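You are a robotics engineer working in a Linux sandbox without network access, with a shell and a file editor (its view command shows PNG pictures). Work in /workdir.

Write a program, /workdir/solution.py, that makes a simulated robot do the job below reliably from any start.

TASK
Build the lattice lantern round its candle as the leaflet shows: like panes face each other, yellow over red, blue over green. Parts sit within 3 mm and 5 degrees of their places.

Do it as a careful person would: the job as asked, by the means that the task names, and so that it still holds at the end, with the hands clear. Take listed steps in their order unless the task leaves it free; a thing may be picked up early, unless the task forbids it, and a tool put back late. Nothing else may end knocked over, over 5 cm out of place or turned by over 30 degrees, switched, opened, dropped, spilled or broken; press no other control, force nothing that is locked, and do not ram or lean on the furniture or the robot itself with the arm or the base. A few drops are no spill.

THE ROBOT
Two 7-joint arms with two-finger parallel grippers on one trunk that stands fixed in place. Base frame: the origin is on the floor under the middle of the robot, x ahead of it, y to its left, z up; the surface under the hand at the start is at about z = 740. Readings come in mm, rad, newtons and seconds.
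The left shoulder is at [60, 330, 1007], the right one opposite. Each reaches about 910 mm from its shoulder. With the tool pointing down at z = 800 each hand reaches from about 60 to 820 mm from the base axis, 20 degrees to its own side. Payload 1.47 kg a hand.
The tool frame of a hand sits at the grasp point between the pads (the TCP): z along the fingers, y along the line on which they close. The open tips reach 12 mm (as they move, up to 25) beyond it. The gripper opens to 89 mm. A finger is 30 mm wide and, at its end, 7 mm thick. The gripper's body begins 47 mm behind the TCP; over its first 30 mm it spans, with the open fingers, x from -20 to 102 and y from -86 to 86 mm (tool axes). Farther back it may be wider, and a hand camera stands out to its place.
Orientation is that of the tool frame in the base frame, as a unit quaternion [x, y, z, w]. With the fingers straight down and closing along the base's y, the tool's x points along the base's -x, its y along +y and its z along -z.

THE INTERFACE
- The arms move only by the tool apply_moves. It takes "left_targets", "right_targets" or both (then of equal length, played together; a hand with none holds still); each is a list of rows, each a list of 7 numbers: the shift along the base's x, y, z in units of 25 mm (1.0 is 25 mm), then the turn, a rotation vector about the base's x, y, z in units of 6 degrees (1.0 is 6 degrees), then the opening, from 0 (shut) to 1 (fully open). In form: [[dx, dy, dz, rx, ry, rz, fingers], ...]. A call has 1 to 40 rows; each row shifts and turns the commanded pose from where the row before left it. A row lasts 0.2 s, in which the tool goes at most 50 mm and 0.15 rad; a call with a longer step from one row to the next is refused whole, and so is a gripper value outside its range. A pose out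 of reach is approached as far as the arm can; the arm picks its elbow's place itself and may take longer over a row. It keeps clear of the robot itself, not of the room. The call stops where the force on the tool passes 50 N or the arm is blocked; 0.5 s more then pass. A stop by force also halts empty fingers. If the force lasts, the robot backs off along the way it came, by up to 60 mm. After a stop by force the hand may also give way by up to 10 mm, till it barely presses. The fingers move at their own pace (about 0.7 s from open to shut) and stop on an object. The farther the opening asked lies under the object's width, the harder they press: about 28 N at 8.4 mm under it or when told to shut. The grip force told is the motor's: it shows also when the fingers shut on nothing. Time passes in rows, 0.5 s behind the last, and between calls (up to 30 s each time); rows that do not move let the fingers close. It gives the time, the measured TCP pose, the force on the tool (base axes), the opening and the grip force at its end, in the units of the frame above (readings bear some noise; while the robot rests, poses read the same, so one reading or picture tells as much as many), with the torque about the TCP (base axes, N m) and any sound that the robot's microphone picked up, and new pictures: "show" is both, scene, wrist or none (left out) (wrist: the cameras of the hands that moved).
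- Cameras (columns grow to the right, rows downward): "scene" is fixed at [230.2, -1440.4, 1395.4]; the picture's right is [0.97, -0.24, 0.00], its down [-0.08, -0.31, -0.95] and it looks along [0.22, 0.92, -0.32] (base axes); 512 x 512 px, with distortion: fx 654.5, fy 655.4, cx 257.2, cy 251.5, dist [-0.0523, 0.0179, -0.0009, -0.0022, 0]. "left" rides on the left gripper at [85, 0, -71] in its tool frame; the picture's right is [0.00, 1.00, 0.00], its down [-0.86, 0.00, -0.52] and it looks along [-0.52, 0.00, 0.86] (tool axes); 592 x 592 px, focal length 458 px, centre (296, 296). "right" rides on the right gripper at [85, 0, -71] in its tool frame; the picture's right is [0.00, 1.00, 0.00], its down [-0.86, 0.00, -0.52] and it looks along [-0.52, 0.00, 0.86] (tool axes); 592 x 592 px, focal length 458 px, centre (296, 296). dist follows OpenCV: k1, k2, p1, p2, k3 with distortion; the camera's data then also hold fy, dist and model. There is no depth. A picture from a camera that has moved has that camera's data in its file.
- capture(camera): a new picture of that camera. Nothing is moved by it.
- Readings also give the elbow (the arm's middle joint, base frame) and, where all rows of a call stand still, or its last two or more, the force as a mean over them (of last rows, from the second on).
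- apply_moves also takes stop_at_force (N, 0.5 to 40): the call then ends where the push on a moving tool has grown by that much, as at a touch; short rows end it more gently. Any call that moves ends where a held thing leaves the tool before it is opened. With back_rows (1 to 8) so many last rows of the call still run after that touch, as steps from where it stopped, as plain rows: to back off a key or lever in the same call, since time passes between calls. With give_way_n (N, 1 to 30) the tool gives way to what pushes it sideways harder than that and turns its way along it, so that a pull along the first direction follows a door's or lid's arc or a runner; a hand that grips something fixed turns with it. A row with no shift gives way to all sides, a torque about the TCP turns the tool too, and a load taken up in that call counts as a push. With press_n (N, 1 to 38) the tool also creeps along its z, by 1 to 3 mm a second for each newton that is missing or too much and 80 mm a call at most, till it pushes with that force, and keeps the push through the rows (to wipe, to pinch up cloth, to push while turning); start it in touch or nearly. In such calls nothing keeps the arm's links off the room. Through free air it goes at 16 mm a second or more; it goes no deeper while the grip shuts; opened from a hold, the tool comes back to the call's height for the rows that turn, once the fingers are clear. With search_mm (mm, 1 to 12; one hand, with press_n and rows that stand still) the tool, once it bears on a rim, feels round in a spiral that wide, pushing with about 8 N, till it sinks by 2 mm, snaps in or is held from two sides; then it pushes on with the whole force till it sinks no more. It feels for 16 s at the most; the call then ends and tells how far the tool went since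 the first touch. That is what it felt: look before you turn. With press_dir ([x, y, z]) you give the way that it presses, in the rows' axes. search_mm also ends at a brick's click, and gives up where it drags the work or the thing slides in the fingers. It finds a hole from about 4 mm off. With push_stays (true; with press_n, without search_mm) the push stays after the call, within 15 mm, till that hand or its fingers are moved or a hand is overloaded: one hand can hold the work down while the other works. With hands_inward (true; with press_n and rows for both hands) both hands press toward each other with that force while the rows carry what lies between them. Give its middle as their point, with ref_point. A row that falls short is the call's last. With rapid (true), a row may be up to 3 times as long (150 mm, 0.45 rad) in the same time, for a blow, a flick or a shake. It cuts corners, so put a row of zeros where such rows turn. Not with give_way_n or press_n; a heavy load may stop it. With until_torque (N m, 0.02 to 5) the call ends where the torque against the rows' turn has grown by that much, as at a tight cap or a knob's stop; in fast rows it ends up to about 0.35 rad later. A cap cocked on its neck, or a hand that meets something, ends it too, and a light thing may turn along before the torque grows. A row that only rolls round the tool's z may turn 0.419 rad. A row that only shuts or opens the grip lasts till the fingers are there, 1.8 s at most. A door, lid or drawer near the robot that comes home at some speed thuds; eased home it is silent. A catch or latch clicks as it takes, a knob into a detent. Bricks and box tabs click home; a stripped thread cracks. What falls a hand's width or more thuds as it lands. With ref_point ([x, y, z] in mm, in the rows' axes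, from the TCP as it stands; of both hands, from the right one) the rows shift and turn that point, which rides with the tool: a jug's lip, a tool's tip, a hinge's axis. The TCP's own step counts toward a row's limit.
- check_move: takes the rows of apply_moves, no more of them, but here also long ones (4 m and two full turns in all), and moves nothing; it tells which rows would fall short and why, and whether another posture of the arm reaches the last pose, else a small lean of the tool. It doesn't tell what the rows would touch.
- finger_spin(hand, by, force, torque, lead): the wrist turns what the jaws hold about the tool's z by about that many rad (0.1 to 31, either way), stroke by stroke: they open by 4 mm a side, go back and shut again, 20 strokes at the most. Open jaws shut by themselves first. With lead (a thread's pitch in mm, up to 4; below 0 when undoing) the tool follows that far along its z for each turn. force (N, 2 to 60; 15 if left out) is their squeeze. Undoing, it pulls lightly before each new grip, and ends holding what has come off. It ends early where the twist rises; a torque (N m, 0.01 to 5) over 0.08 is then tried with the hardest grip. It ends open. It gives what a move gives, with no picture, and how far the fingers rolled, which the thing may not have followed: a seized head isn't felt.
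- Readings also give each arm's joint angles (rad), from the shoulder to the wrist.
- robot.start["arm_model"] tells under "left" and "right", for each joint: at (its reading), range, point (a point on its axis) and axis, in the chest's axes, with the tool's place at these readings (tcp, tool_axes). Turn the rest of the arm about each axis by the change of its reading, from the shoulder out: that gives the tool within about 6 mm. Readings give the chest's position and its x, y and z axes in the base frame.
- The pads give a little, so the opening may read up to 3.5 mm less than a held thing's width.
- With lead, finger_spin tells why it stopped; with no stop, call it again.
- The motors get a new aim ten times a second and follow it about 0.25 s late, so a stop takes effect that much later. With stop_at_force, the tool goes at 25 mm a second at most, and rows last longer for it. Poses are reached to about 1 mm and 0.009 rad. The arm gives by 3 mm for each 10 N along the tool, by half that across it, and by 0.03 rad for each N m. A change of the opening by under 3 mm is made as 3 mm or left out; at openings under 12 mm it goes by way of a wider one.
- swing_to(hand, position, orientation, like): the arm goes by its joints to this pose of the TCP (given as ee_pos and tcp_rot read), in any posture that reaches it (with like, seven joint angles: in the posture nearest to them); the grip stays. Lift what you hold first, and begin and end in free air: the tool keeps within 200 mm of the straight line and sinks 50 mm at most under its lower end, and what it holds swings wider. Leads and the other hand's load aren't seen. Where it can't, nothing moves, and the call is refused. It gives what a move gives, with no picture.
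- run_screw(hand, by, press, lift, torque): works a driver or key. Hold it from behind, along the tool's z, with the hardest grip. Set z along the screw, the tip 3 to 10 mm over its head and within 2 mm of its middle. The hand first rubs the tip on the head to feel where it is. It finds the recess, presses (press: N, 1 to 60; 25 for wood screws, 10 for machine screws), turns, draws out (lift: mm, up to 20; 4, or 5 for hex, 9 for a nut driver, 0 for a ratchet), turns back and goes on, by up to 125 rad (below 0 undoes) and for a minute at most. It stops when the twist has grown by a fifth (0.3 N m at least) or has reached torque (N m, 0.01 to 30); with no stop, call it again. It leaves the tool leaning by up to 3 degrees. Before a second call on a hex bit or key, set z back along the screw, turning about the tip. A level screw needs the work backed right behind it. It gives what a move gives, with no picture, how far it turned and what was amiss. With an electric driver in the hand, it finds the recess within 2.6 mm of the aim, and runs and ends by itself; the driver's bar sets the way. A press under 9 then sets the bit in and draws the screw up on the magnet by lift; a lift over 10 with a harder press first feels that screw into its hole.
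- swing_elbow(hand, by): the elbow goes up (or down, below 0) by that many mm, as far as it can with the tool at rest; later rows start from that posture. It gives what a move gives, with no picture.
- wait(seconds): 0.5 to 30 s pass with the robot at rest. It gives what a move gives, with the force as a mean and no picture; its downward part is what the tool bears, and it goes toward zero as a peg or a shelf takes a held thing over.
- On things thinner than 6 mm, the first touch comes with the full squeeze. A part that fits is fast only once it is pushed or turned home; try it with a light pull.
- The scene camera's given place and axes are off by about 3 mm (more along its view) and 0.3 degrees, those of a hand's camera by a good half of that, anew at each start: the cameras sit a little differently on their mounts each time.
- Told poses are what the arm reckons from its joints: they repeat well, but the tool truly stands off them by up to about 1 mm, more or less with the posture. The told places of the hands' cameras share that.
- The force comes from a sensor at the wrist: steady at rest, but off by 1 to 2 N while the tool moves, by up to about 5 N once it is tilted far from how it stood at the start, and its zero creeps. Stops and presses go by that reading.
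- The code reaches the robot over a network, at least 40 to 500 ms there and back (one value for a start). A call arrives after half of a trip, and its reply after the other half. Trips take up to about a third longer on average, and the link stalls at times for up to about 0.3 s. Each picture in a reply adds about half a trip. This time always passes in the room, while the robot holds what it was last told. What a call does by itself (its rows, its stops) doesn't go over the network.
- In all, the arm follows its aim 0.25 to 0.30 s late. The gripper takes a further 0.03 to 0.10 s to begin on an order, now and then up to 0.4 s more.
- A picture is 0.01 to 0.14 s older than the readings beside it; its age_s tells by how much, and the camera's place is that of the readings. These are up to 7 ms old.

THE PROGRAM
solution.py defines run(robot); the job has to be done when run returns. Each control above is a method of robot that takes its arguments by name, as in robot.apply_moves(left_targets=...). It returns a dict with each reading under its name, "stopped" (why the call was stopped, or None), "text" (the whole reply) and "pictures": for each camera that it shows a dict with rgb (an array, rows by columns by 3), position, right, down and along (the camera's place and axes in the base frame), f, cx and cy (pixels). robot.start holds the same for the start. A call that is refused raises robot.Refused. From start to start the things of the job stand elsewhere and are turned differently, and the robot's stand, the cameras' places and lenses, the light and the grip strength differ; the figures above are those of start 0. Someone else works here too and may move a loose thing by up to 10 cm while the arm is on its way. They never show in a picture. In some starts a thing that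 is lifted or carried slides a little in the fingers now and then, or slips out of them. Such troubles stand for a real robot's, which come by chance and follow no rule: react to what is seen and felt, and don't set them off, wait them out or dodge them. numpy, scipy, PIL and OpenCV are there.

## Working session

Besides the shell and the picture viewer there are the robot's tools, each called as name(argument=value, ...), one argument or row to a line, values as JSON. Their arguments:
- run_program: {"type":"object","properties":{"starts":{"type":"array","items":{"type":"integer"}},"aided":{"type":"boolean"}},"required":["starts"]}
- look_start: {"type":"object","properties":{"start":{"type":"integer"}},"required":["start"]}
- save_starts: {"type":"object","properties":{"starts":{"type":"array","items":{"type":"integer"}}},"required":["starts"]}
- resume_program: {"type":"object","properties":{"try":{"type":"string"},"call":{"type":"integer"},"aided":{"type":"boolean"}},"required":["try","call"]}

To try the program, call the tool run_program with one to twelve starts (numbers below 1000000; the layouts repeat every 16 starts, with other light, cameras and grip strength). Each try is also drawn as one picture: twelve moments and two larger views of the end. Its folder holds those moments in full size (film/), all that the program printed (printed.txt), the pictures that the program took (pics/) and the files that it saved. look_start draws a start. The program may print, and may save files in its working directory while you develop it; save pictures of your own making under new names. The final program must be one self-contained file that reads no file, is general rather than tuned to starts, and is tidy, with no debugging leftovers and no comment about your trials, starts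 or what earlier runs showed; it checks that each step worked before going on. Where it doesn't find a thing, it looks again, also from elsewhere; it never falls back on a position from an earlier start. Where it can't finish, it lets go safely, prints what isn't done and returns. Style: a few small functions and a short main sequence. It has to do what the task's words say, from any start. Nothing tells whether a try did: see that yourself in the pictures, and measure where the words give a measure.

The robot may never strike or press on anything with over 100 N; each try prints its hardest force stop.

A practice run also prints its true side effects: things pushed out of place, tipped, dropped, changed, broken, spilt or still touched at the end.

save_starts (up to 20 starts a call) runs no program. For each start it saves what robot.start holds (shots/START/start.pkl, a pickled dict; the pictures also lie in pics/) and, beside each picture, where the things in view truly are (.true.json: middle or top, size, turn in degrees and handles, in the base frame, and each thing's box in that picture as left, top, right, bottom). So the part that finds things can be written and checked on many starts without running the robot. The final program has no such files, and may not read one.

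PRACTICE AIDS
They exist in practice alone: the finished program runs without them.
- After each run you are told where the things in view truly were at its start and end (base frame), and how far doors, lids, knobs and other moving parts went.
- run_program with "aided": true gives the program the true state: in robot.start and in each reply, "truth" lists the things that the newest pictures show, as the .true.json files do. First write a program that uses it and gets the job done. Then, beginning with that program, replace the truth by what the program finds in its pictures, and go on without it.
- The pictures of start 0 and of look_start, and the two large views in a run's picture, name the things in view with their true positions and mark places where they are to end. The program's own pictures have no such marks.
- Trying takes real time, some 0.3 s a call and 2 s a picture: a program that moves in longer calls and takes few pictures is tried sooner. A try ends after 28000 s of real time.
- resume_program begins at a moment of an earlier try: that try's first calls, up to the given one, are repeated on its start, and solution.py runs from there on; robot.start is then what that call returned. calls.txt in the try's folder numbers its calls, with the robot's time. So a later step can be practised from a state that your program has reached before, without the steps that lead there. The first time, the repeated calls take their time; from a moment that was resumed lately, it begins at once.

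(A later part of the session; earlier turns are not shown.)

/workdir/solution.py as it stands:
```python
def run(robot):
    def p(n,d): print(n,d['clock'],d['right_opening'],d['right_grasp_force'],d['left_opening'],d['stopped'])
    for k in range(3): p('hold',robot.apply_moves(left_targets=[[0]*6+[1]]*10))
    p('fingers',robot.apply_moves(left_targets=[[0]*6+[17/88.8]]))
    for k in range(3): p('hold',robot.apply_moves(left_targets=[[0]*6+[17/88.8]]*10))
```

View /workdir/dev/o.png

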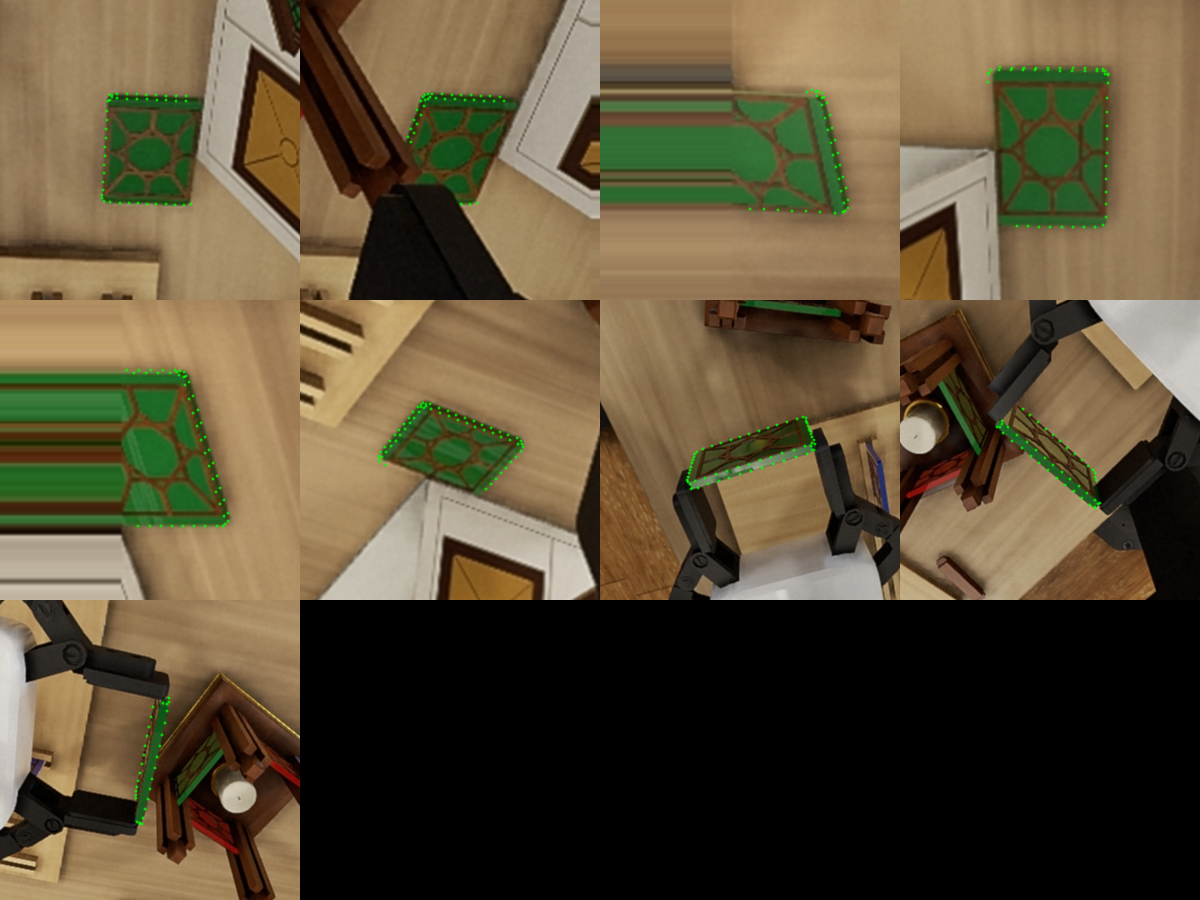

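resume_program(
  try="020_start37",
  call=1028,
  aided=true,
)

```text
start 37: the program ran to its end; ended at 1925 s after 7 calls; force stops 0; side effects: none; picture: runs/021_start37/film.png
truly, at the start (base frame, mm): lantern base middle [513.0, -13.0, 758.0], turned 156.0 degrees; grooved post middle [622.0, 349.0, 818.0], turned -90.0 degrees; grooved post middle [622.0, 293.0, 818.0], turned -90.0 degrees; grooved post middle [622.0, 237.0, 818.0], turned -90.0 degrees; grooved post middle [622.0, 181.0, 818.0], turned -90.0 degrees; red pane middle [573.0, -330.0, 774.0], turned -92.0 degrees; yellow pane middle [577.0, -220.0, 774.0], turned -92.0 degrees; cross rail middle [385.0, 121.0, 746.0], turned -10.0 degrees; green pane middle [657.0, -223.0, 774.0], turned -92.0 degrees; blue pane middle [613.0, -332.0, 774.0], turned -92.0 degrees; cross rail middle [522.0, 151.0, 757.0], turned 169.0 degrees; red pane middle [617.0, -222.0, 774.0], turned -92.0 degrees; yellow pane middle [653.0, -333.0, 774.0], turned -92.0 degrees; cross rail middle [351.0, 260.0, 747.0], turned 103.0 degrees; green pane middle [533.0, -329.0, 774.0], turned -92.0 degrees; blue pane middle [537.0, -219.0, 774.0], turned -92.0 degrees
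truly, at the end (base frame, mm): lantern base middle [513.0, -13.0, 758.0], turned 156.0 degrees; grooved post middle [493.0, 40.0, 823.0], turned -114.0 degrees; grooved post middle [461.0, -34.0, 823.0], turned -112.0 degrees; grooved post middle [534.0, -66.0, 823.0], turned -25.0 degrees; grooved post middle [566.0, 8.0, 823.0], turned -24.0 degrees; red pane middle [477.0, 4.0, 792.0], turned -113.0 degrees; yellow pane middle [752.0, -411.0, 764.0], turned -92.0 degrees; cross rail middle [385.0, 121.0, 746.0], turned -10.0 degrees; green pane middle [433.0, -191.0, 752.0], turned 101.0 degrees; blue pane middle [613.0, -332.0, 774.0], turned -92.0 degrees; cross rail middle [522.0, 151.0, 757.0], turned 169.0 degrees; red pane middle [550.0, -28.0, 792.0], turned -114.0 degrees; yellow pane middle [653.0, -333.0, 774.0], turned -92.0 degrees; cross rail middle [351.0, 260.0, 747.0], turned 103.0 degrees; green pane middle [497.0, -49.0, 792.0], turned 156.0 degrees; blue pane middle [537.0, -219.0, 774.0], turned -92.0 degrees
hold 1909.9 0.0 21.0 88.8 None
hold 1912.7 0.0 20.8 88.8 None
hold 1915.4 0.0 21.3 88.8 None
fingers 1917.0 0.0 21.0 16.8 None
hold 1919.7 0.0 21.0 16.8 None
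hold 1922.4 0.0 20.8 16.8 None
hold 1925.2 0.0 21.1 16.8 None
```

```bash
cd /workdir; ls dev; cat dev/build.sh; wc -l dev/p*.py
```

```text
bench_held.py
bench_insp.py
build.sh
core.py
dims.py
e1.py
e2.py
e3.py
e4.py
e5.py
ed.py
fk.py
found.pkl
held.py
inject.py
lg.sh
mont.py
mounts.pkl
moved.py
o.png
once.txt
ortho.py
p1_shapes.py
p2_fit.py
p3_parts.py
p4_find.py
p5_arm.py
p6_bench.py
p7_job.py
pane_set.pkl
pane_set.py
prep.py
proto.py
rec.py
replay.py
res.py
resume.py
skew.py
steep.py
sum.sh
t.py
t1.py
t10.py
t11.py
t12.py
t13.py
t14.py
t15.py
t2.py
t20.py
t21.py
t22.py
t23.py
t24.py
t25.py
t26.py
t3.py
t4.py
t5.py
t6.py
t7.py
t8.py
t9.py
xarm.py
xlib.py
#!/bin/bash
# build.sh [clean|extra files]
cd /workdir/dev; cat p[1-7]_*.py > core.py
if [ "$1" = clean ]; then cp core.py ../solution.py; else cat core.py "$@" rec.py > ../solution.py; fi
python3 -c "import time;t=time.time();import core;print('ok',round(time.time()-t,1))"; wc -l ../solution.py
  220 dev/p1_shapes.py
  201 dev/p2_fit.py
  123 dev/p3_parts.py
  177 dev/p4_find.py
  262 dev/p5_arm.py
  210 dev/p6_bench.py
  433 dev/p7_job.py
   16 dev/pane_set.py
    9 dev/prep.py
  138 dev/proto.py
 1789 total
```

```bash
cd /workdir/dev; cat p4_find.py; cat t26.py
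```

```text
# ------------------------------------------------------------ finding things

SEEN, LIKELY, SURE = 0.3, 0.36, 0.48
ON_TABLE = [3, 3, 0.01, 0.001, 0.001, 2]
CELL = 2.0
MAP_CORNER, MAP_SIZE = np.array([220.0, -700.0]), (380, 700)


def colour_map(views, colour, height, blockers=Boxes()):
    """How well the pictures agree, for each cell of a level plane, that the colour is there."""
    plane = np.array([[CELL, 0, MAP_CORNER[0]], [0, CELL, MAP_CORNER[1]], [0, 0, height], [0, 0, 1]])
    sums = 0
    for view in views:
        lens = np.array([[view.focal, 0, view.centre[0], 0], [0, view.focal, view.centre[1], 0], [0, 0, 1, 0]])
        free = view.uncovered(blockers + view.hands)
        sums = sums + cv2.warpPerspective(np.dstack([view.mask(colour) * free, free]), lens @ inv(view.pose) @ plane,
                                          MAP_SIZE, flags=cv2.INTER_LINEAR | cv2.WARP_INVERSE_MAP)
    return (sums[..., 0] / (sums[..., 1] + 0.7)) ** 2


def widest_patch(votes):
    """The connected patch of a map that stretches farthest from left to right."""
    cells = cv2.morphologyEx(np.uint8(votes > 0.25), cv2.MORPH_OPEN, np.ones((3, 3)))
    count, labels, sizes, _ = cv2.connectedComponentsWithStats(cells)
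    return labels == max(range(1, count), key=lambda label: sizes[label, cv2.CC_STAT_HEIGHT], default=-1)


def find_table(views):
    """Maps of how far each cell lies inside the table's edge, and how far from anything on the table."""
    def inside(cells):
        return CELL * (cv2.distanceTransform(cells, cv2.DIST_L2, 3) - cv2.distanceTransform(1 - cells, cv2.DIST_L2, 3))

    bare = cv2.morphologyEx(np.uint8(colour_map(views, "table", TABLE) > 0.4), cv2.MORPH_OPEN, np.ones((15, 15)))
    return inside(cv2.fillConvexPoly(bare.copy(), cv2.convexHull(cv2.findNonZero(bare)), 1)), inside(bare)


def find_leaflet(views):
    """The room that the leaning leaflet takes, from the white line of its foot."""
    between_arms = np.abs(MAP_CORNER[1] + CELL * np.arange(MAP_SIZE[1]))[:, None] < 520
    sheet = widest_patch(colour_map(views, "white", TABLE + 8) * between_arms)
    rows = np.flatnonzero(sheet.any(1))
    if len(rows) * CELL < 200:
        return Boxes()
    front = np.column_stack([MAP_CORNER + CELL * np.column_stack([sheet[rows].argmax(1), rows]), 0 * rows])
    lines = [shift(a) @ turn(Z, heading(b - a) - 90) for a, b in itertools.combinations(front[::8], 2)]
    line = max(lines, key=lambda line: (np.abs(carry(inv(line), front)[:, 0]) < 5).sum())
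    across, along, _ = carry(inv(line), front).T
    middle = np.median(along[np.abs(across) < 5])
    return Boxes.around(box((-4, 38), 235, (-10, 310))).at(line @ shift(0, middle, TABLE + 8) @ turn(Y, 32))


def read_map(cells, *points):
    """The least value of a map at some points."""
    return sample(cells, (np.array([points])[..., :2] - MAP_CORNER) / CELL).min()


def disc(point, radius):
    """A map that is 1 near a point and 0 elsewhere."""
    cell = np.int32((point[:2] - MAP_CORNER) / CELL).tolist()
    return cv2.circle(np.zeros(MAP_SIZE[::-1], np.float32), cell, int(radius / CELL), 1, -1)


def stencil(shape, pose, height):
    """The shape's section at a height, less a border round it."""
    reach = int(length(shape.corners).max() / CELL) + 6
    y, x = np.mgrid[-reach:reach + 1, -reach:reach + 1] * CELL
    cells = np.column_stack([x.ravel(), y.ravel(), np.full(x.size, height)])
    inside = np.float32(shape.contains(carry(inv(pose), cells), -0.8)).reshape(x.shape)
    border = cv2.dilate(inside, np.ones((11, 11))) - cv2.dilate(inside, np.ones((3, 3)))
    return inside / inside.sum() - border / border.sum()


def guesses(views, kind, count, blockers, where, ground=TABLE + 7):
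    """The likeliest poses of parts that rest near the height of ground, each with its score."""
    for rest, period, share in kind.rests:
        heights = carry(rest, kind.shape.corners)[:, 2]
        rest, level = shift(0, 0, ground - heights.min()) @ rest, ground + share * np.ptp(heights)
        votes = colour_map(views, kind.colour, level, blockers)
        poses = [turn(Z, yaw) @ rest for yaw in range(0, period, 6)]
        scores = np.array([cv2.filter2D(votes, -1, stencil(kind.shape, pose, level)) for pose in poses])
        best = scores.max(0) * where
        for _ in range(count):
            _, score, _, (column, row) = cv2.minMaxLoc(best)
            if score > 0.08:
                place = shift(*(MAP_CORNER + [CELL * column, CELL * row]), 0)
                yield place @ poses[scores[:, row, column].argmax()], score
            cv2.circle(best, (column, row), 14, 0, -1)


def levelled(pose):
    """The pose with its most nearly vertical axis made vertical."""
    axis = max((sign * axis for axis in pose[:3, :3].T for sign in (1, -1)), key=lambda axis: axis[2])
    return about(shift(pos(pose)), turn(unit(np.cross(axis, Z)), angle(axis, Z))) @ pose


def tilt(pose):
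    return difference(pose, levelled(pose))[1]


def measure(views, kind, starts, blockers):
    """The pose, near one of the starts, that agrees best with the pictures, and how well it does."""
    results, leeway = [], [4, 4, 4, 5, 5, 0.01 if kind is CANDLE else 5]
    for start in starts:
        rough = fit(views, kind, start, start, leeway, blockers, (10, 7, 5))
        for pose in [start] + [rough @ other for other in [UPRIGHT, *kind.lookalikes]]:
            pose = fit(views, kind, pose, pose, leeway, blockers, (5, 3, 2))
            if tilt(pose) > 3:
                results.append((pose, agreement(views, (kind, pose, blockers)) - 0.02))
            if tilt(pose) < 6:
                pose = fit(views, kind, levelled(pose), shift(pos(pose)), [2, 2, 2, 0.01, 0.01, 1], blockers, (3, 2))
                results.append((pose, agreement(views, (kind, pose, blockers))))
    return max(results, key=lambda result: result[1])


def search(views, kind, starts, blockers, rounds):
    """As measure, but also tries the best pose so far tipped at random about its corners."""
    random = np.random.default_rng(len(views))
    best = measure(views, kind, starts, blockers)
    for size in (6, 12, 25) * rounds:
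        pivot = shift(random.choice(kind.shape.corners))
        start = best[0] @ about(pivot, turn(random.choice([X, X, Y, Z]), random.normal(0, size)))
        start = shift(random.normal(0, size / 4, 3) * [0.5, 0.5, 1]) @ start
        best = max(best, measure(views, kind, [start], blockers), key=lambda result: result[1])
    return best


def find(views, kind, count, blockers, where, ground=TABLE + 7):
    """Up to so many parts of a kind, the clearest first. If too few are clear, it searches harder."""
    candidates = list(guesses(views, kind, count + 2, blockers, where, ground))
    for rounds in (0, 4):
        results, scores = [], {}
        for guess, likelihood in candidates:
            near = [view for view in views if view.shows(carry(guess, kind.shape.filling), view.hands).mean() > 0.4]
            results.append((*search(near, kind, [guess], blockers, rounds), likelihood))
        for pose, score, _ in sorted(results, key=lambda result: -result[1] * result[2] ** 0.4):
            part = Part(kind, pose)
            if score > SEEN and len(scores) < count and part.bulk.gap(blockers + bulk_of(scores)) > -3:
                scores[part] = score
        if sum(score > SURE for score in scores.values()) == count:
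            break
    return list(scores)


def board_guesses(parts, holders):
    """The likeliest poses of the board in whose holders these parts stand."""
    standing = [part.pose for part in parts if abs(part.pose[2, 2]) > 0.95]
    feet = np.reshape([[*pos(pose)[:2], TABLE] for pose in standing], (-1, 3))
    poses = [shift(foot) @ turn(Z, wrap(heading(pose[:, 0]), 90)) @ shift(-holder)
             for foot, pose in zip(feet, standing) for holder in holders]
    return sorted(poses, key=lambda pose: length(feet[:, None] - carry(pose, holders)).min(1).clip(0, 20).sum())[:8]


def in_rack(pane, rack):
    """The pose of a pane, set right by the slot under its top edge if there is one, for its foot hardly shows."""
    pose = inv(rack) @ pane
    top, yaw = carry(pose, 25 * np.sign(pose[2, 2]) * Z), heading(pose[:, 0]) % 180
    aside = min(top[0] - ROWS[:, 0], key=abs)
    if abs(pose[2, 2]) < 0.9 or abs(yaw - 90) > 4 or abs(aside) > 8 or abs(top[1]) > 100 or abs(top[2] - 59) > 4:
        return pane
    lean = 1.3 * aside if abs(aside) > 2.5 else 0
    return rack @ shift(*top[:2], 59) @ turn(Z, yaw) @ turn(X, lean) @ shift(0, 0, -25)


def wick_contrast(views, pose, blockers):
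    """How clearly a thin line stands out from the top of a candle at this pose."""
    wick, contrasts = np.outer([23.5, 24.5, 25.5, 26.5], Z), [0.0]
    for view in views:
        hidden = CANDLE.shape.hit(wick, unit(pos(inv(pose) @ view.pose) - wick)).any()
        if not hidden and view.shows(carry(pose, wick), blockers + view.hands).all():
            pixels = view.project(carry(pose, wick))
            across = unit(pixels[-1] - pixels[0]) @ [[0, 1], [-1, 0]] * view.focal / length(pos(view.pose) - pos(pose))
            profile = sample(view.smooth, pixels[:, None] + np.outer(np.arange(-3, 3.1, 0.25), across)).mean(0)
            left, right = profile[6:-6] - profile[:-12], profile[6:-6] - profile[12:]
            contrasts.append((np.minimum(abs(left), abs(right)) * (left * right > 0)).sum(1).max())
    return max(contrasts)


from replay import *
r=Run('020_start37');b,(v,)=r.call(1);b.loose=[p for p in b.loose if p.kind is not GREEN and p.kind is not RAIL];bl=b.things(margin=0)
T=shift(672.7,-85.2,742.7)@turn(Z,88.2)@ON_SIDE
print('gap',Part(GREEN,T).bulk.gap(bl),Part(GREEN,T).bulk.gap(b.leaflet))
for g,l in guesses(v,GREEN,3,bl,b.likely):
    near=[w for w in v if w.shows(carry(g,GREEN.shape.filling),w.hands).mean()>.4]
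    p,s=search(near,GREEN,[g],bl,0);print(P(g),'%.2f'%l,len(near),P(p),'%.2f'%s,'%.1f'%Part(GREEN,p).bulk.gap(bl))
near=[w for w in v if w.shows(carry(T,GREEN.shape.filling),w.hands).mean()>.4]
print([round(agreement([w],(GREEN,T,bl)),2) for w in near])
ims=[draw(w,[Part(GREEN,T)],bl,crop=(pos(T),75),scale=2) for w in near]
b,(v,*_,res)=r.call(10);ims+=[draw(w,[Part(GREEN,res)],crop=(pos(res),150),scale=1) for w in v]
save(ims,'o.png',4)
```

```bash
cd /workdir/dev; cat p5_arm.py p6_bench.py
```

```text
# ------------------------------------------------------------------ the arms

WIDE_OPEN = 88.8
DOWN = turn(Y, 180)
CAMERA_PLACE = np.array([85.0, 0.0, -71.0])
FOREARM = Boxes.around(box(120, 120, (-330, -200)))


class Setback(Exception):
    """A step did not work out, and may be tried again after a new look."""


def tip(opening):
    """How far the fingers reach beyond the TCP."""
    return np.interp(opening, [0, 20, 40, 55, 70, 80, 89], [24.6, 25.2, 24.1, 22, 18.7, 15.5, 12])


def hand_bulk(narrow, wide, margin=0.0):
    """The room that a hand takes while its fingers go from one opening to another."""
    inner, outer, end = narrow / 2, wide / 2 + margin, max(tip(narrow), tip(wide))
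    finger = [box(15 + margin, (inner, outer + 7), (end - 41, end)),
              box(8 + margin, (inner + 7, outer + 13), (end - 41, end - 9)),
              box(15 + margin, (inner + 2, outer + 22), (end - 56, end - 41)),
              box(15 + margin, (10, max(56 + margin, outer + 45)), (-70, end - 56))]
    body = [box((-20 - margin, 28.5), 56, (-72, -45)), box(38, 56, (-200, -72)), box((-58, -30), 18, (-135, -85)),
            box((20, 75), 25, (-110, -72)), box((72, 110), 28, (-110, -60)), box(75, 75, (-330, -200))]
    return Boxes.around(*finger, *[piece * [1, -1, 1] for piece in finger], *body)


def fingertips_shape():
    """The ends of the wide open fingers: a rubber pad on a slightly larger plate."""
    layers = [hull(box(half, y, (-20, end - 2)), box(half - 2, y, (-20, end))) + [0.4, 0, 0]
              for half, y, end in [(14.7, (44.4, 46.4), 9.4), (15.6, (46.4, 51.4), 10.4)]]
    return Shape(*layers, *[layer * [1, -1, 1] for layer in layers])


class Arm:
    """An arm with its hand and camera.

    Bias is how far its readings lie from its camera's told places. Offset is added
    to both, so that the two arms agree on where things are.
    """

    def __init__(self, robot, side):
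        self.robot, self.side, self.sign = robot, side, 1 if side == "left" else -1
        self.shoulder = np.array(robot.start["chest position"]) + [60, 330 * self.sign, 0]
        self.bias = self.offset = np.zeros(3)
        camera = camera_pose(robot.start["pictures"][side])
        self.bias = carry(self.read(robot.start), CAMERA_PLACE) - pos(camera)
        self.pose = self.read(robot.start)
        self.told_mount = self.mount = inv(self.pose) @ camera
        self.table_tint = None
        self.fingers = WIDE_OPEN
        self.hold = None

    def read(self, reply):
        self.opening, self.weight = reply[f"{self.side}_opening"], -reply[f"{self.side}_contact_force"][2]
        pose = shift(reply[f"{self.side}_ee_pos"] - self.bias + self.offset)
        pose[:3, :3] = Rotation.from_quat(reply[f"{self.side}_tcp_rot"]).as_matrix()
        return pose

    @property
    def bulk(self):
        return (hand_bulk(self.opening, self.opening) + FOREARM).at(self.pose)

    @property
    def load(self):
        """The room that the held part takes, in the tool's frame."""
        return self.hold.kind.shape.bulk.at(self.hold.pose)

    def distance(self, pose):
        return length((pos(pose) - self.shoulder)[:2])

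    def wrist(self, pose):
        return pos(pose) - 247 * pose[:3, 2] - self.shoulder

    def spare_reach(self, pose):
        wrist = self.wrist(pose)
        along = wrist @ pose[:3, 2]
        return 643 - np.hypot(along, np.sqrt(wrist @ wrist - along ** 2) - 76)

    def roll(self, pose):
        """The last joint's angle at a pose that points down: 180 is the middle of its range."""
        ahead = np.cross(pose[:3, 1], Z) - pose[:3, 0]
        return self.sign * (heading(ahead) - heading(self.wrist(pose))) % 360

    def reaches(self, pose):
        return self.spare_reach(pose) > 0 and abs(self.roll(pose) - 180) < 160

    def down_at(self, point, roll):
        return shift(point) @ turn(Z, heading(point - self.shoulder) + self.sign * roll) @ DOWN

    def leant(self, pose, pivot):
        """The pose, leant about a point as far as the arm needs to reach it."""
        axis = unit(np.cross(pivot - self.shoulder, Z))
        poses = [about(shift(pivot), turn(axis, lean)) @ pose for lean in range(0, 46, 3)]
        return next((pose for pose in poses if self.spare_reach(pose) > 4), poses[-1])

    def posture(self, pose):
        """Joint angles, with the elbow up, that about give a pose that points down."""
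        wrist = self.wrist(pose)
        out, up = length(wrist[:2]) - 76, wrist[2]
        upper, lower, span = 297.7, 351.2, min(np.hypot(out, up), 645)
        shoulder = np.arctan2(out, up) - np.arccos((upper ** 2 + span ** 2 - lower ** 2) / (2 * upper * span)) - 0.177
        elbow = np.pi - np.arccos((upper ** 2 + lower ** 2 - span ** 2) / (2 * upper * lower)) + 0.4
        return [np.radians(-self.sign * heading(wrist)), shoulder, 0, elbow, 0, np.pi - shoulder - elbow,
                np.radians(self.roll(pose) - 180)]

    def swing(self, pose, posture=None):
        """Goes to a pose by the joints, through free air."""
        try:
            reply = self.robot.swing_to(hand=self.side, position=(pos(pose) + self.bias - self.offset).tolist(),
                                        orientation=Rotation.from_matrix(pose[:3, :3]).as_quat().tolist(),
                                        like=[float(joint) for joint in posture or self.posture(pose)])
        except self.robot.Refused as refusal:
            raise Setback(f"the {self.side} arm cannot get there ({refusal})") from None
        if not self.arrived(reply, pose):
            raise Setback(f"the {self.side} arm stopped short ({reply['stopped']})")

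    def go(self, pose):
        """Swings to a pose that points down; if need be, by way of one in front of the shoulder."""
        try:
            self.swing(pose)
        except Setback:
            roll = (self.roll(self.pose) + self.roll(pose)) / 2
            self.swing(self.down_at(self.shoulder + [420, -100 * self.sign, 70], roll))
            self.swing(pose)

    def move(self, pose, step=20.0, touch=None):
        """Goes straight to a pose. With touch it ends at that force, and tells whether it did."""
        way, spin = pos(pose) - pos(self.pose), rotvec(pose @ inv(self.pose))
        count = min(40, 1 + int(max(length(way) / step, length(spin) / 5)))
        row = [*(way / count / 25).tolist(), *(spin / count / 6).tolist(), min(1.0, float(self.fingers) / WIDE_OPEN)]
        guard = {"stop_at_force": touch} if touch else {}
        try:
            reply = self.robot.apply_moves(**{f"{self.side}_targets": [row] * count}, **guard)
        except self.robot.Refused as refusal:
            raise Setback(f"the {self.side} arm cannot get there ({refusal})") from None
        if not self.arrived(reply, pose) and not (touch and reply["stopped"]):
            raise Setback(f"the {self.side} arm stopped short ({reply['stopped'] or 'out of reach'})")
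        return bool(reply["stopped"])

    def arrived(self, reply, goal):
        reached = self.read(reply)
        there = not reply["stopped"] and "out of reach" not in reply["text"]
        self.pose = goal if there else reached
        return not reply["stopped"] and difference(reached, goal)[0] < 8

    def feel(self, pose, force=8):
        return self.move(pose, step=4, touch=force)

    def set_fingers(self, opening):
        if opening != self.fingers:
            self.fingers = opening
            self.move(self.pose)

    def holding(self):
        return self.hold is not None and abs(self.opening - self.hold.grip.width + 0.5) < 2.8

    def release(self):
        opening, self.hold = self.hold.grip.opening, None
        self.set_fingers(opening)


# ------------------------------------------------------------- ways to grip

SEAT, PASS, MOVE = "to seat it", "to pass it to the other hand", "to set it down elsewhere"


@dataclass
class Grip:
    """A way to hold a part: the tool's pose in the part's frame, what it is good for and what it costs.

    A pane at the end of the arm's reach is first rocked toward the robot in its slot.
    """
    tool: np.ndarray
    rock: np.ndarray
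    width: float
    opening: float
    depth: float
    use: str
    cost: float


@dataclass
class Hold:
    """A part in a hand, with its pose in the tool's frame and where it was taken from.

    Tare is the weight that the hand bore without it.
    """
    kind: Kind
    grip: Grip
    pose: np.ndarray
    origin: np.ndarray
    tare: float
    returnable: bool = True


def either_way(*sizes):
    return (0, *sizes, *[-size for size in sizes])


def grips(use, tips, along, closing, width, depth, backs, slides=(0,), pitches=either_way(8, 16), rocks=(0,), turns=2):
    """Grips with the fingertips at a point, or somewhat back from it, beside it or leaning."""
    site, found = shift(tips), []
    site[:3, :3] = np.column_stack([np.cross(closing, along), closing, along])
    for back, slide, pitch, rock, spin in itertools.product(backs, slides, pitches, rocks, spins(turns)):
        tool = site @ shift(slide, 0, -back - 0.26 * abs(pitch)) @ spin @ turn(Y, pitch) @ shift(0, 0, -tip(width))
        cost = 80 * back / depth + abs(slide) + abs(pitch) + 4 * abs(rock) + abs(tips[0])
        if use == PASS:
            cost -= 8 * (site @ spin)[2, 0]
        found.append(Grip(tool, rocked(rock), width, width + 13 + 1.5 * abs(rock), depth - back, use, cost))
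    return found


def makeshift_grips(shape):
    """All sorts of grips across a box-like shape."""
    half, found = -shape.corners.min(0), []
    for along, closing, across in itertools.permutations([X, Y, Z]):
        width, side = 2 * half @ closing, half @ across
        found += grips(MOVE, along * (half @ along - 16), -along, closing, width, 16,
                       (0, 6, 10, 12.5), either_way(side / 2, side / 2 + 10, side + 5), either_way(8, 16, 25, 40))
    return [replace(grip, cost=grip.cost + 20 * (grip.depth < 5)) for grip in found]


def skew_grips():
    """Grips on a rail's ends that are turned a little, for one that stands askew against an edge."""
    ways = [carry(turn(Z, skew), X) for skew in (7, -7, 13, -13, 19, -19)]
    return [replace(grip, cost=grip.cost + 38 + 20 * abs(way[1])) for way in ways
            for grip in grips(MOVE, (0, 0, -4), -Z, way, 69 * way[0], 11, (0,), either_way(3, 4.5, 6, 8, 10), (0,))]


def covering(shape, candidates):
    """The grips in which both pads cover enough of the shape."""
    pad = np.mgrid[-14:15, 0:1, -20:-1].reshape(3, -1).T + 0.5 * Z

    def covered(grip, side):
        return shape.contains(carry(grip.tool, pad + [0, side * (grip.width / 2 - 0.6), tip(grip.width)])).sum()

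    return [grip for grip in candidates if min(covered(grip, 1), covered(grip, -1)) > min(18, 1.5 * grip.depth)]


PANE_GRIPS = (grips(SEAT, (0, 0, 5), -Z, Y, 4, 19, (0, 4, 8), pitches=either_way(6), rocks=either_way(4, 7, 10, 15))
              + grips(PASS, (0, -5.2, 0), -Y, X, 69, 7.2, (0, 2.5, 4), either_way(12), either_way(5, 10))
              + grips(PASS, (21, 0, 0), -X, Y, 4, 13.5, (0,), pitches=(0,))
              + makeshift_grips(PANE_SHAPE))
GRIPS = dict.fromkeys(PANES, covering(PANE_SHAPE, PANE_GRIPS))
GRIPS |= {kind: covering(kind.shape, candidates) for kind, candidates in [
    (BASE, grips(MOVE, (0, 0, 1.5), -Z, Y, 39, 7.5, (0,), pitches=either_way(5, 10), turns=12)),
    (CANDLE, grips(SEAT, (0, 0, -8), -Z, Y, 30, 30, (0, 5, 9, 13, 17), turns=1)
     + grips(PASS, (0, -12, -16), -Y, X, 30, 27, (0, 4, 8), either_way(4, 8))),
    (POST, grips(SEAT, (0, 0, 26), -Z, Y, 20, 42, (0,), pitches=either_way(8, 16, 24, 32, 40), turns=1)
     + grips(PASS, (0, -8.5, -8), -Y, X, 20, 18.5, (0, 3, 6, 10), (0, 12, 25, 40))),
    (RAIL, grips(SEAT, (0, 0, -5.7), -Z, Y, 12, 12.7, (0, 1, 2.5, 4, 6), either_way(6, 12), either_way(8, 16, 24),
                 turns=1)
     + grips(PASS, (0, -4.8, 0), -Y, X, 69, 10.8, (0, 1, 2.5), either_way(5, 10, 12.5, 14.5))
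     + grips(PASS, (33, -4.8, 0), -Y, Z, 14, 10.8, (0, 1, 2.5))
     + makeshift_grips(RAIL_SHAPE) + skew_grips()),
    (FRAME, grips(SEAT, (0, 40.5, -5.5), -Z, Y, 25, 12.5, (0, 1.5, 3), either_way(8), either_way(8))),
    (ROOF, grips(SEAT, (0, 0, 28.5), -Z, Y, 21, 23.5, (0,), turns=12))]}


# ----------------------------------------------------------------- the bench

EASY_REACH = 640.0
# Places of the left hand, and rolls, from which it overlooks its half of the table.
OUTLOOKS = [(430, 470, 70), (650, 470, 85), (690, 320, 180), (650, 130, 290), (430, 130, 300), (440, 330, 335)]


class Bench:
    """The two arms and what is known of the things on the table."""

    def __init__(self, robot):
        self.arms = [Arm(robot, "left"), Arm(robot, "right")]
        self.random = np.random.default_rng(0)
        self.table = self.bare = self.likely = self.base = None
        self.leaflet, self.board_poses = Boxes(), {}
        self.loose, self.seated, self.failed_grips = [], [], []

    def other(self, arm):
        return self.arms[arm is self.arms[0]]

    def nearest_arm(self, pose):
        return min(self.arms, key=lambda arm: arm.distance(pose))

    @property
    def boards(self):
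        return bulk_of(Part(*board) for board in self.board_poses.items())

    def lantern(self, but=None):
        """The room taken by the base and the parts on it."""
        if self.base is None or but is self.base:
            return Boxes()
        return self.base.bulk + bulk_of(place for place in self.seated if place is not but).at(self.base.pose)

    def things(self, but=None, margin=9):
        """The room taken by the lantern, the loose parts and the leaflet, with a margin before that."""
        loose = bulk_of(part for part in self.loose if part is not but)
        return self.leaflet.at(shift(-margin * X)) + self.lantern(but) + loose

    def blockers(self, but=None):
        """What may hide a part from a camera."""
        return self.things(but, margin=0) + self.boards.at(shift(0, 0, -2))

    def obstacles(self, arm, but=None):
        """What a hand has to keep clear of."""
        table = Boxes.around(box((250, 1200), 900, (TABLE - 50, TABLE)))
        return self.things(but) + self.boards + table + self.other(arm).bulk

    def aloft(self, arm, pose):
        """The pose above this one at which the hand, with what it holds, passes over everything."""
        top = (self.lantern() + bulk_of(self.loose)).corners()[..., 2].max(initial=TABLE + 155)
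        other = self.other(arm)
        if other.hold:
            top = max(top, other.pose[2, 3] + max(60, 110 * other.pose[2, 0]),
                      other.load.at(other.pose).corners()[..., 2].max())
        points = carry(arm.hold.pose, arm.hold.kind.shape.corners) if arm.hold else 25 * Z[None]
        raised = lifted(pose, max(0, top + 28 - carry(pose, points)[:, 2].min()))
        return arm.leant(raised, carry(raised, points).mean(0) * [1, 1, 0] + (top + 28) * Z)

    def rise(self, arm):
        pose = self.aloft(arm, arm.pose)
        if pose[2, 3] > arm.pose[2, 3] + 5:
            arm.move(pose)

    def travel(self, arm, pose):
        """Brings the hand over a pose, with the other one out of its way."""
        if not self.other(arm).hold:
            self.park(self.other(arm))
        self.rise(arm)
        arm.go(self.aloft(arm, pose))

    def park(self, arm):
        place = arm.shoulder + [300, 70 * arm.sign, 70]
        if length(pos(arm.pose) - place) > 20:
            self.rise(arm)
            arm.go(arm.down_at(place, 250))

    def look(self, arm):
        arm.move(arm.pose)
        picture = arm.robot.capture(camera=arm.side)["pictures"][arm.side]
        return View(picture, arm, arm.bulk + self.other(arm).bulk)

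    def look_round(self, arm, point, rolls=(60, 180, 300), back=0.0, higher=0.0):
        """Pictures of a point from several sides."""
        if not arm.hold:
            arm.set_fingers(WIDE_OPEN)
        views = []
        for roll in sorted(rolls, reverse=bool(arm.roll(arm.pose) > 180)):
            pose = arm.down_at(point, roll) @ shift(back, 0, 0)
            pose[2, 3] = max(TABLE + 208, point[2] + 120) + higher
            self.travel(arm, arm.leant(pose, point))
            views.append(self.look(arm))
        return views

    def survey(self, scatter=0.0):
        """Pictures of the whole table, from places that are scattered by so much."""
        views = []
        for arm in self.arms:
            self.rise(arm)
            arm.set_fingers(WIDE_OPEN)
            for x, y, roll in OUTLOOKS + scatter * self.random.uniform(-1, 1, (len(OUTLOOKS), 3)):
                self.travel(arm, arm.down_at(np.array([x, y * arm.sign, TABLE + 310]), np.clip(roll, 25, 335)))
                views.append(self.look(arm))
            if arm.table_tint is None:
                arm.table_tint = table_tint(views[-len(OUTLOOKS):])
        return views

    def woodwork(self, pose):
        """The base and the posts and frame on it, were it at this pose, each with what may hide it."""
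        pieces, around = [Part(BASE, UPRIGHT), *self.seated], self.blockers(but=self.base)
        return [(piece.kind, pose @ piece.pose, around + bulk_of(p for p in pieces if p is not piece).at(pose))
                for piece in pieces if piece.kind in (BASE, POST, FRAME)]

    def measure_lantern(self, views, start):
        """The lantern's pose on the table near a start, and how well the pictures agree with it."""
        sights = [sight for kind, pose, blockers in self.woodwork(start)
                  for sight in sights_of(views, kind, pose, start, blockers)]
        pose = start @ nudge(align(sights, ON_TABLE, (10, 7, 5, 3, 2)))
        return pose, agreement(views, *self.woodwork(pose))

    def find_lantern(self, views):
        """Finds the base with the parts on it, in its old place or elsewhere."""
        before = self.base.pose
        starts = [shift((pos(guess) - pos(before)) * [1, 1, 0]) @ before
                  @ turn(Z, wrap(heading(guess[:, 0]) - heading(before[:, 0]), 90))
                  for guess, _ in guesses(views, BASE, 3, self.leaflet, self.likely, TABLE)]
        pose, score = max((self.measure_lantern(views, start) for start in [before, *starts]), key=lambda r: r[1])
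        if score < LIKELY:
            raise Setback("the lantern is not to be seen")
        self.base.pose = pose

    def find_base(self, views):
        found = find(views, BASE, 1, self.leaflet, self.likely, TABLE)
        if not found:
            raise Setback("the base is not to be seen")
        self.base = found[0]

    def find_board(self, views, kind, starts):
        """Finds a board where it lay before, or near one of the starts."""
        things, before = self.things(), [self.board_poses[kind]] if kind in self.board_poses else []
        poses = [fit(views, kind, start, start, ON_TABLE, things, (10, 7, 5, 3, 2)) for start in before + starts]
        if not poses:
            raise Setback(f"the {kind.name} is not to be seen")
        self.board_poses[kind] = max(poses, key=lambda pose: agreement(views, (kind, pose, things)))

    def find_parts(self, views):
        """Finds the base, the parts that are not on it, and their boards."""
        self.loose = [part for part in self.loose if abs(pos(inv(self.base.pose) @ part.pose)[:2]).max() < 55]
        if self.seated:
            self.find_lantern(views)
        else:
            self.find_base(views)
        wanted = [place.kind for step in STEPS for place in step if place not in self.seated]
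        for kind in (FRAME, ROOF, POST, CANDLE, BLUE, YELLOW, GREEN, RED, RAIL):
            count = wanted.count(kind) - sum(part.kind is kind for part in self.loose)
            if count > 0:
                self.loose += find(views, kind, count, self.things(margin=0), self.likely)
        posts, panes = ([part for part in self.loose if part.kind in kinds] for kinds in ([POST], PANES))
        self.find_board(views, STAND, board_guesses(posts, CUPS))
        self.find_board(views, RACK, board_guesses(panes, SLOTS))
        for pane in panes:
            pane.pose = in_rack(pane.pose, self.board_poses[RACK])

    def doubt(self, part):
        """Makes the place of a part that a close look did not bear out less likely in later searches."""
        self.loose = [other for other in self.loose if other is not part]
        self.likely *= 1 - 0.4 * disc(pos(part.pose), 16)


def table_tint(views):
    """The tints of the table, as those of most of what is bright in front of the robot."""
    points = np.mgrid[450:720:8, -450:450:8, TABLE:TABLE + 1].reshape(3, -1).T
    found = np.vstack([sample(tints(view.rgb), view.project(points)[None])[0][view.shows(points, view.hands)]
                       for view in views])
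    return np.median(found[found[:, 2] > np.percentile(found[:, 2], 90) - 0.5], 0)


def calibrate(bench, arm, middle):
    """Measures how the camera sits on the hand, from the fingertips and the base seen from all sides.

    The arm's offset is then chosen so that it sees the top of the base at middle.
    """
    views = bench.look_round(arm, middle, (40, 220)) + bench.look_round(arm, middle, (130, 310), higher=80)
    bench.find_base(views)
    base, mount, blockers = bench.base.pose, arm.told_mount, bench.things(but=bench.base)
    sights = [(view, BASE.shape, BASE.colour, blockers + view.hands,
               lambda x, tool=view.tool: inv(tool @ mount @ nudge(x[:6])) @ base @ nudge(x[6:])) for view in views]
    fingertips = fingertips_shape()
    sights += [(view, fingertips, "black", Boxes(), lambda x: inv(mount @ nudge(x[:6]))) for view in views]
    x = align(sights, [1.5, 1.5, 3, 0.17, 0.17, 0.17, 5, 5, 5, 2, 2, 3], (14, 10, 6, 3, 2, 2))
    arm.mount, base = mount @ nudge(x[:6]), levelled(base @ nudge(x[6:]))
    if min(agreement([view], (BASE, base, blockers)) for view in views) < SURE or length(middle - pos(base)) > 8:
        raise Setback("the pictures of the base do not agree")
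    change = middle - pos(base)
    arm.offset, arm.pose, bench.base.pose = arm.offset + change, shift(change) @ arm.pose, shift(change) @ base


def take_stock(bench):
    """Finds the table, the leaflet, the parts and their boards, and calibrates the cameras."""
    views = bench.survey(scatter=0 if bench.table is None else 40)
    (bench.table, bench.bare), bench.leaflet = find_table(views), find_leaflet(views)
    bench.likely = ramp(bench.table, -50, 40)
    bench.find_parts(views)
    middle = pos(bench.base.pose) * [1, 1, 0] + (TABLE - BASE.shape.corners[:, 2].min()) * Z
    for arm in reversed(bench.arms):
        calibrate(bench, arm, middle)
    bench.find_parts(views)
    if len(bench.loose) < sum(map(len, STEPS)):
        bench.find_parts(views + bench.survey(scatter=50))
```

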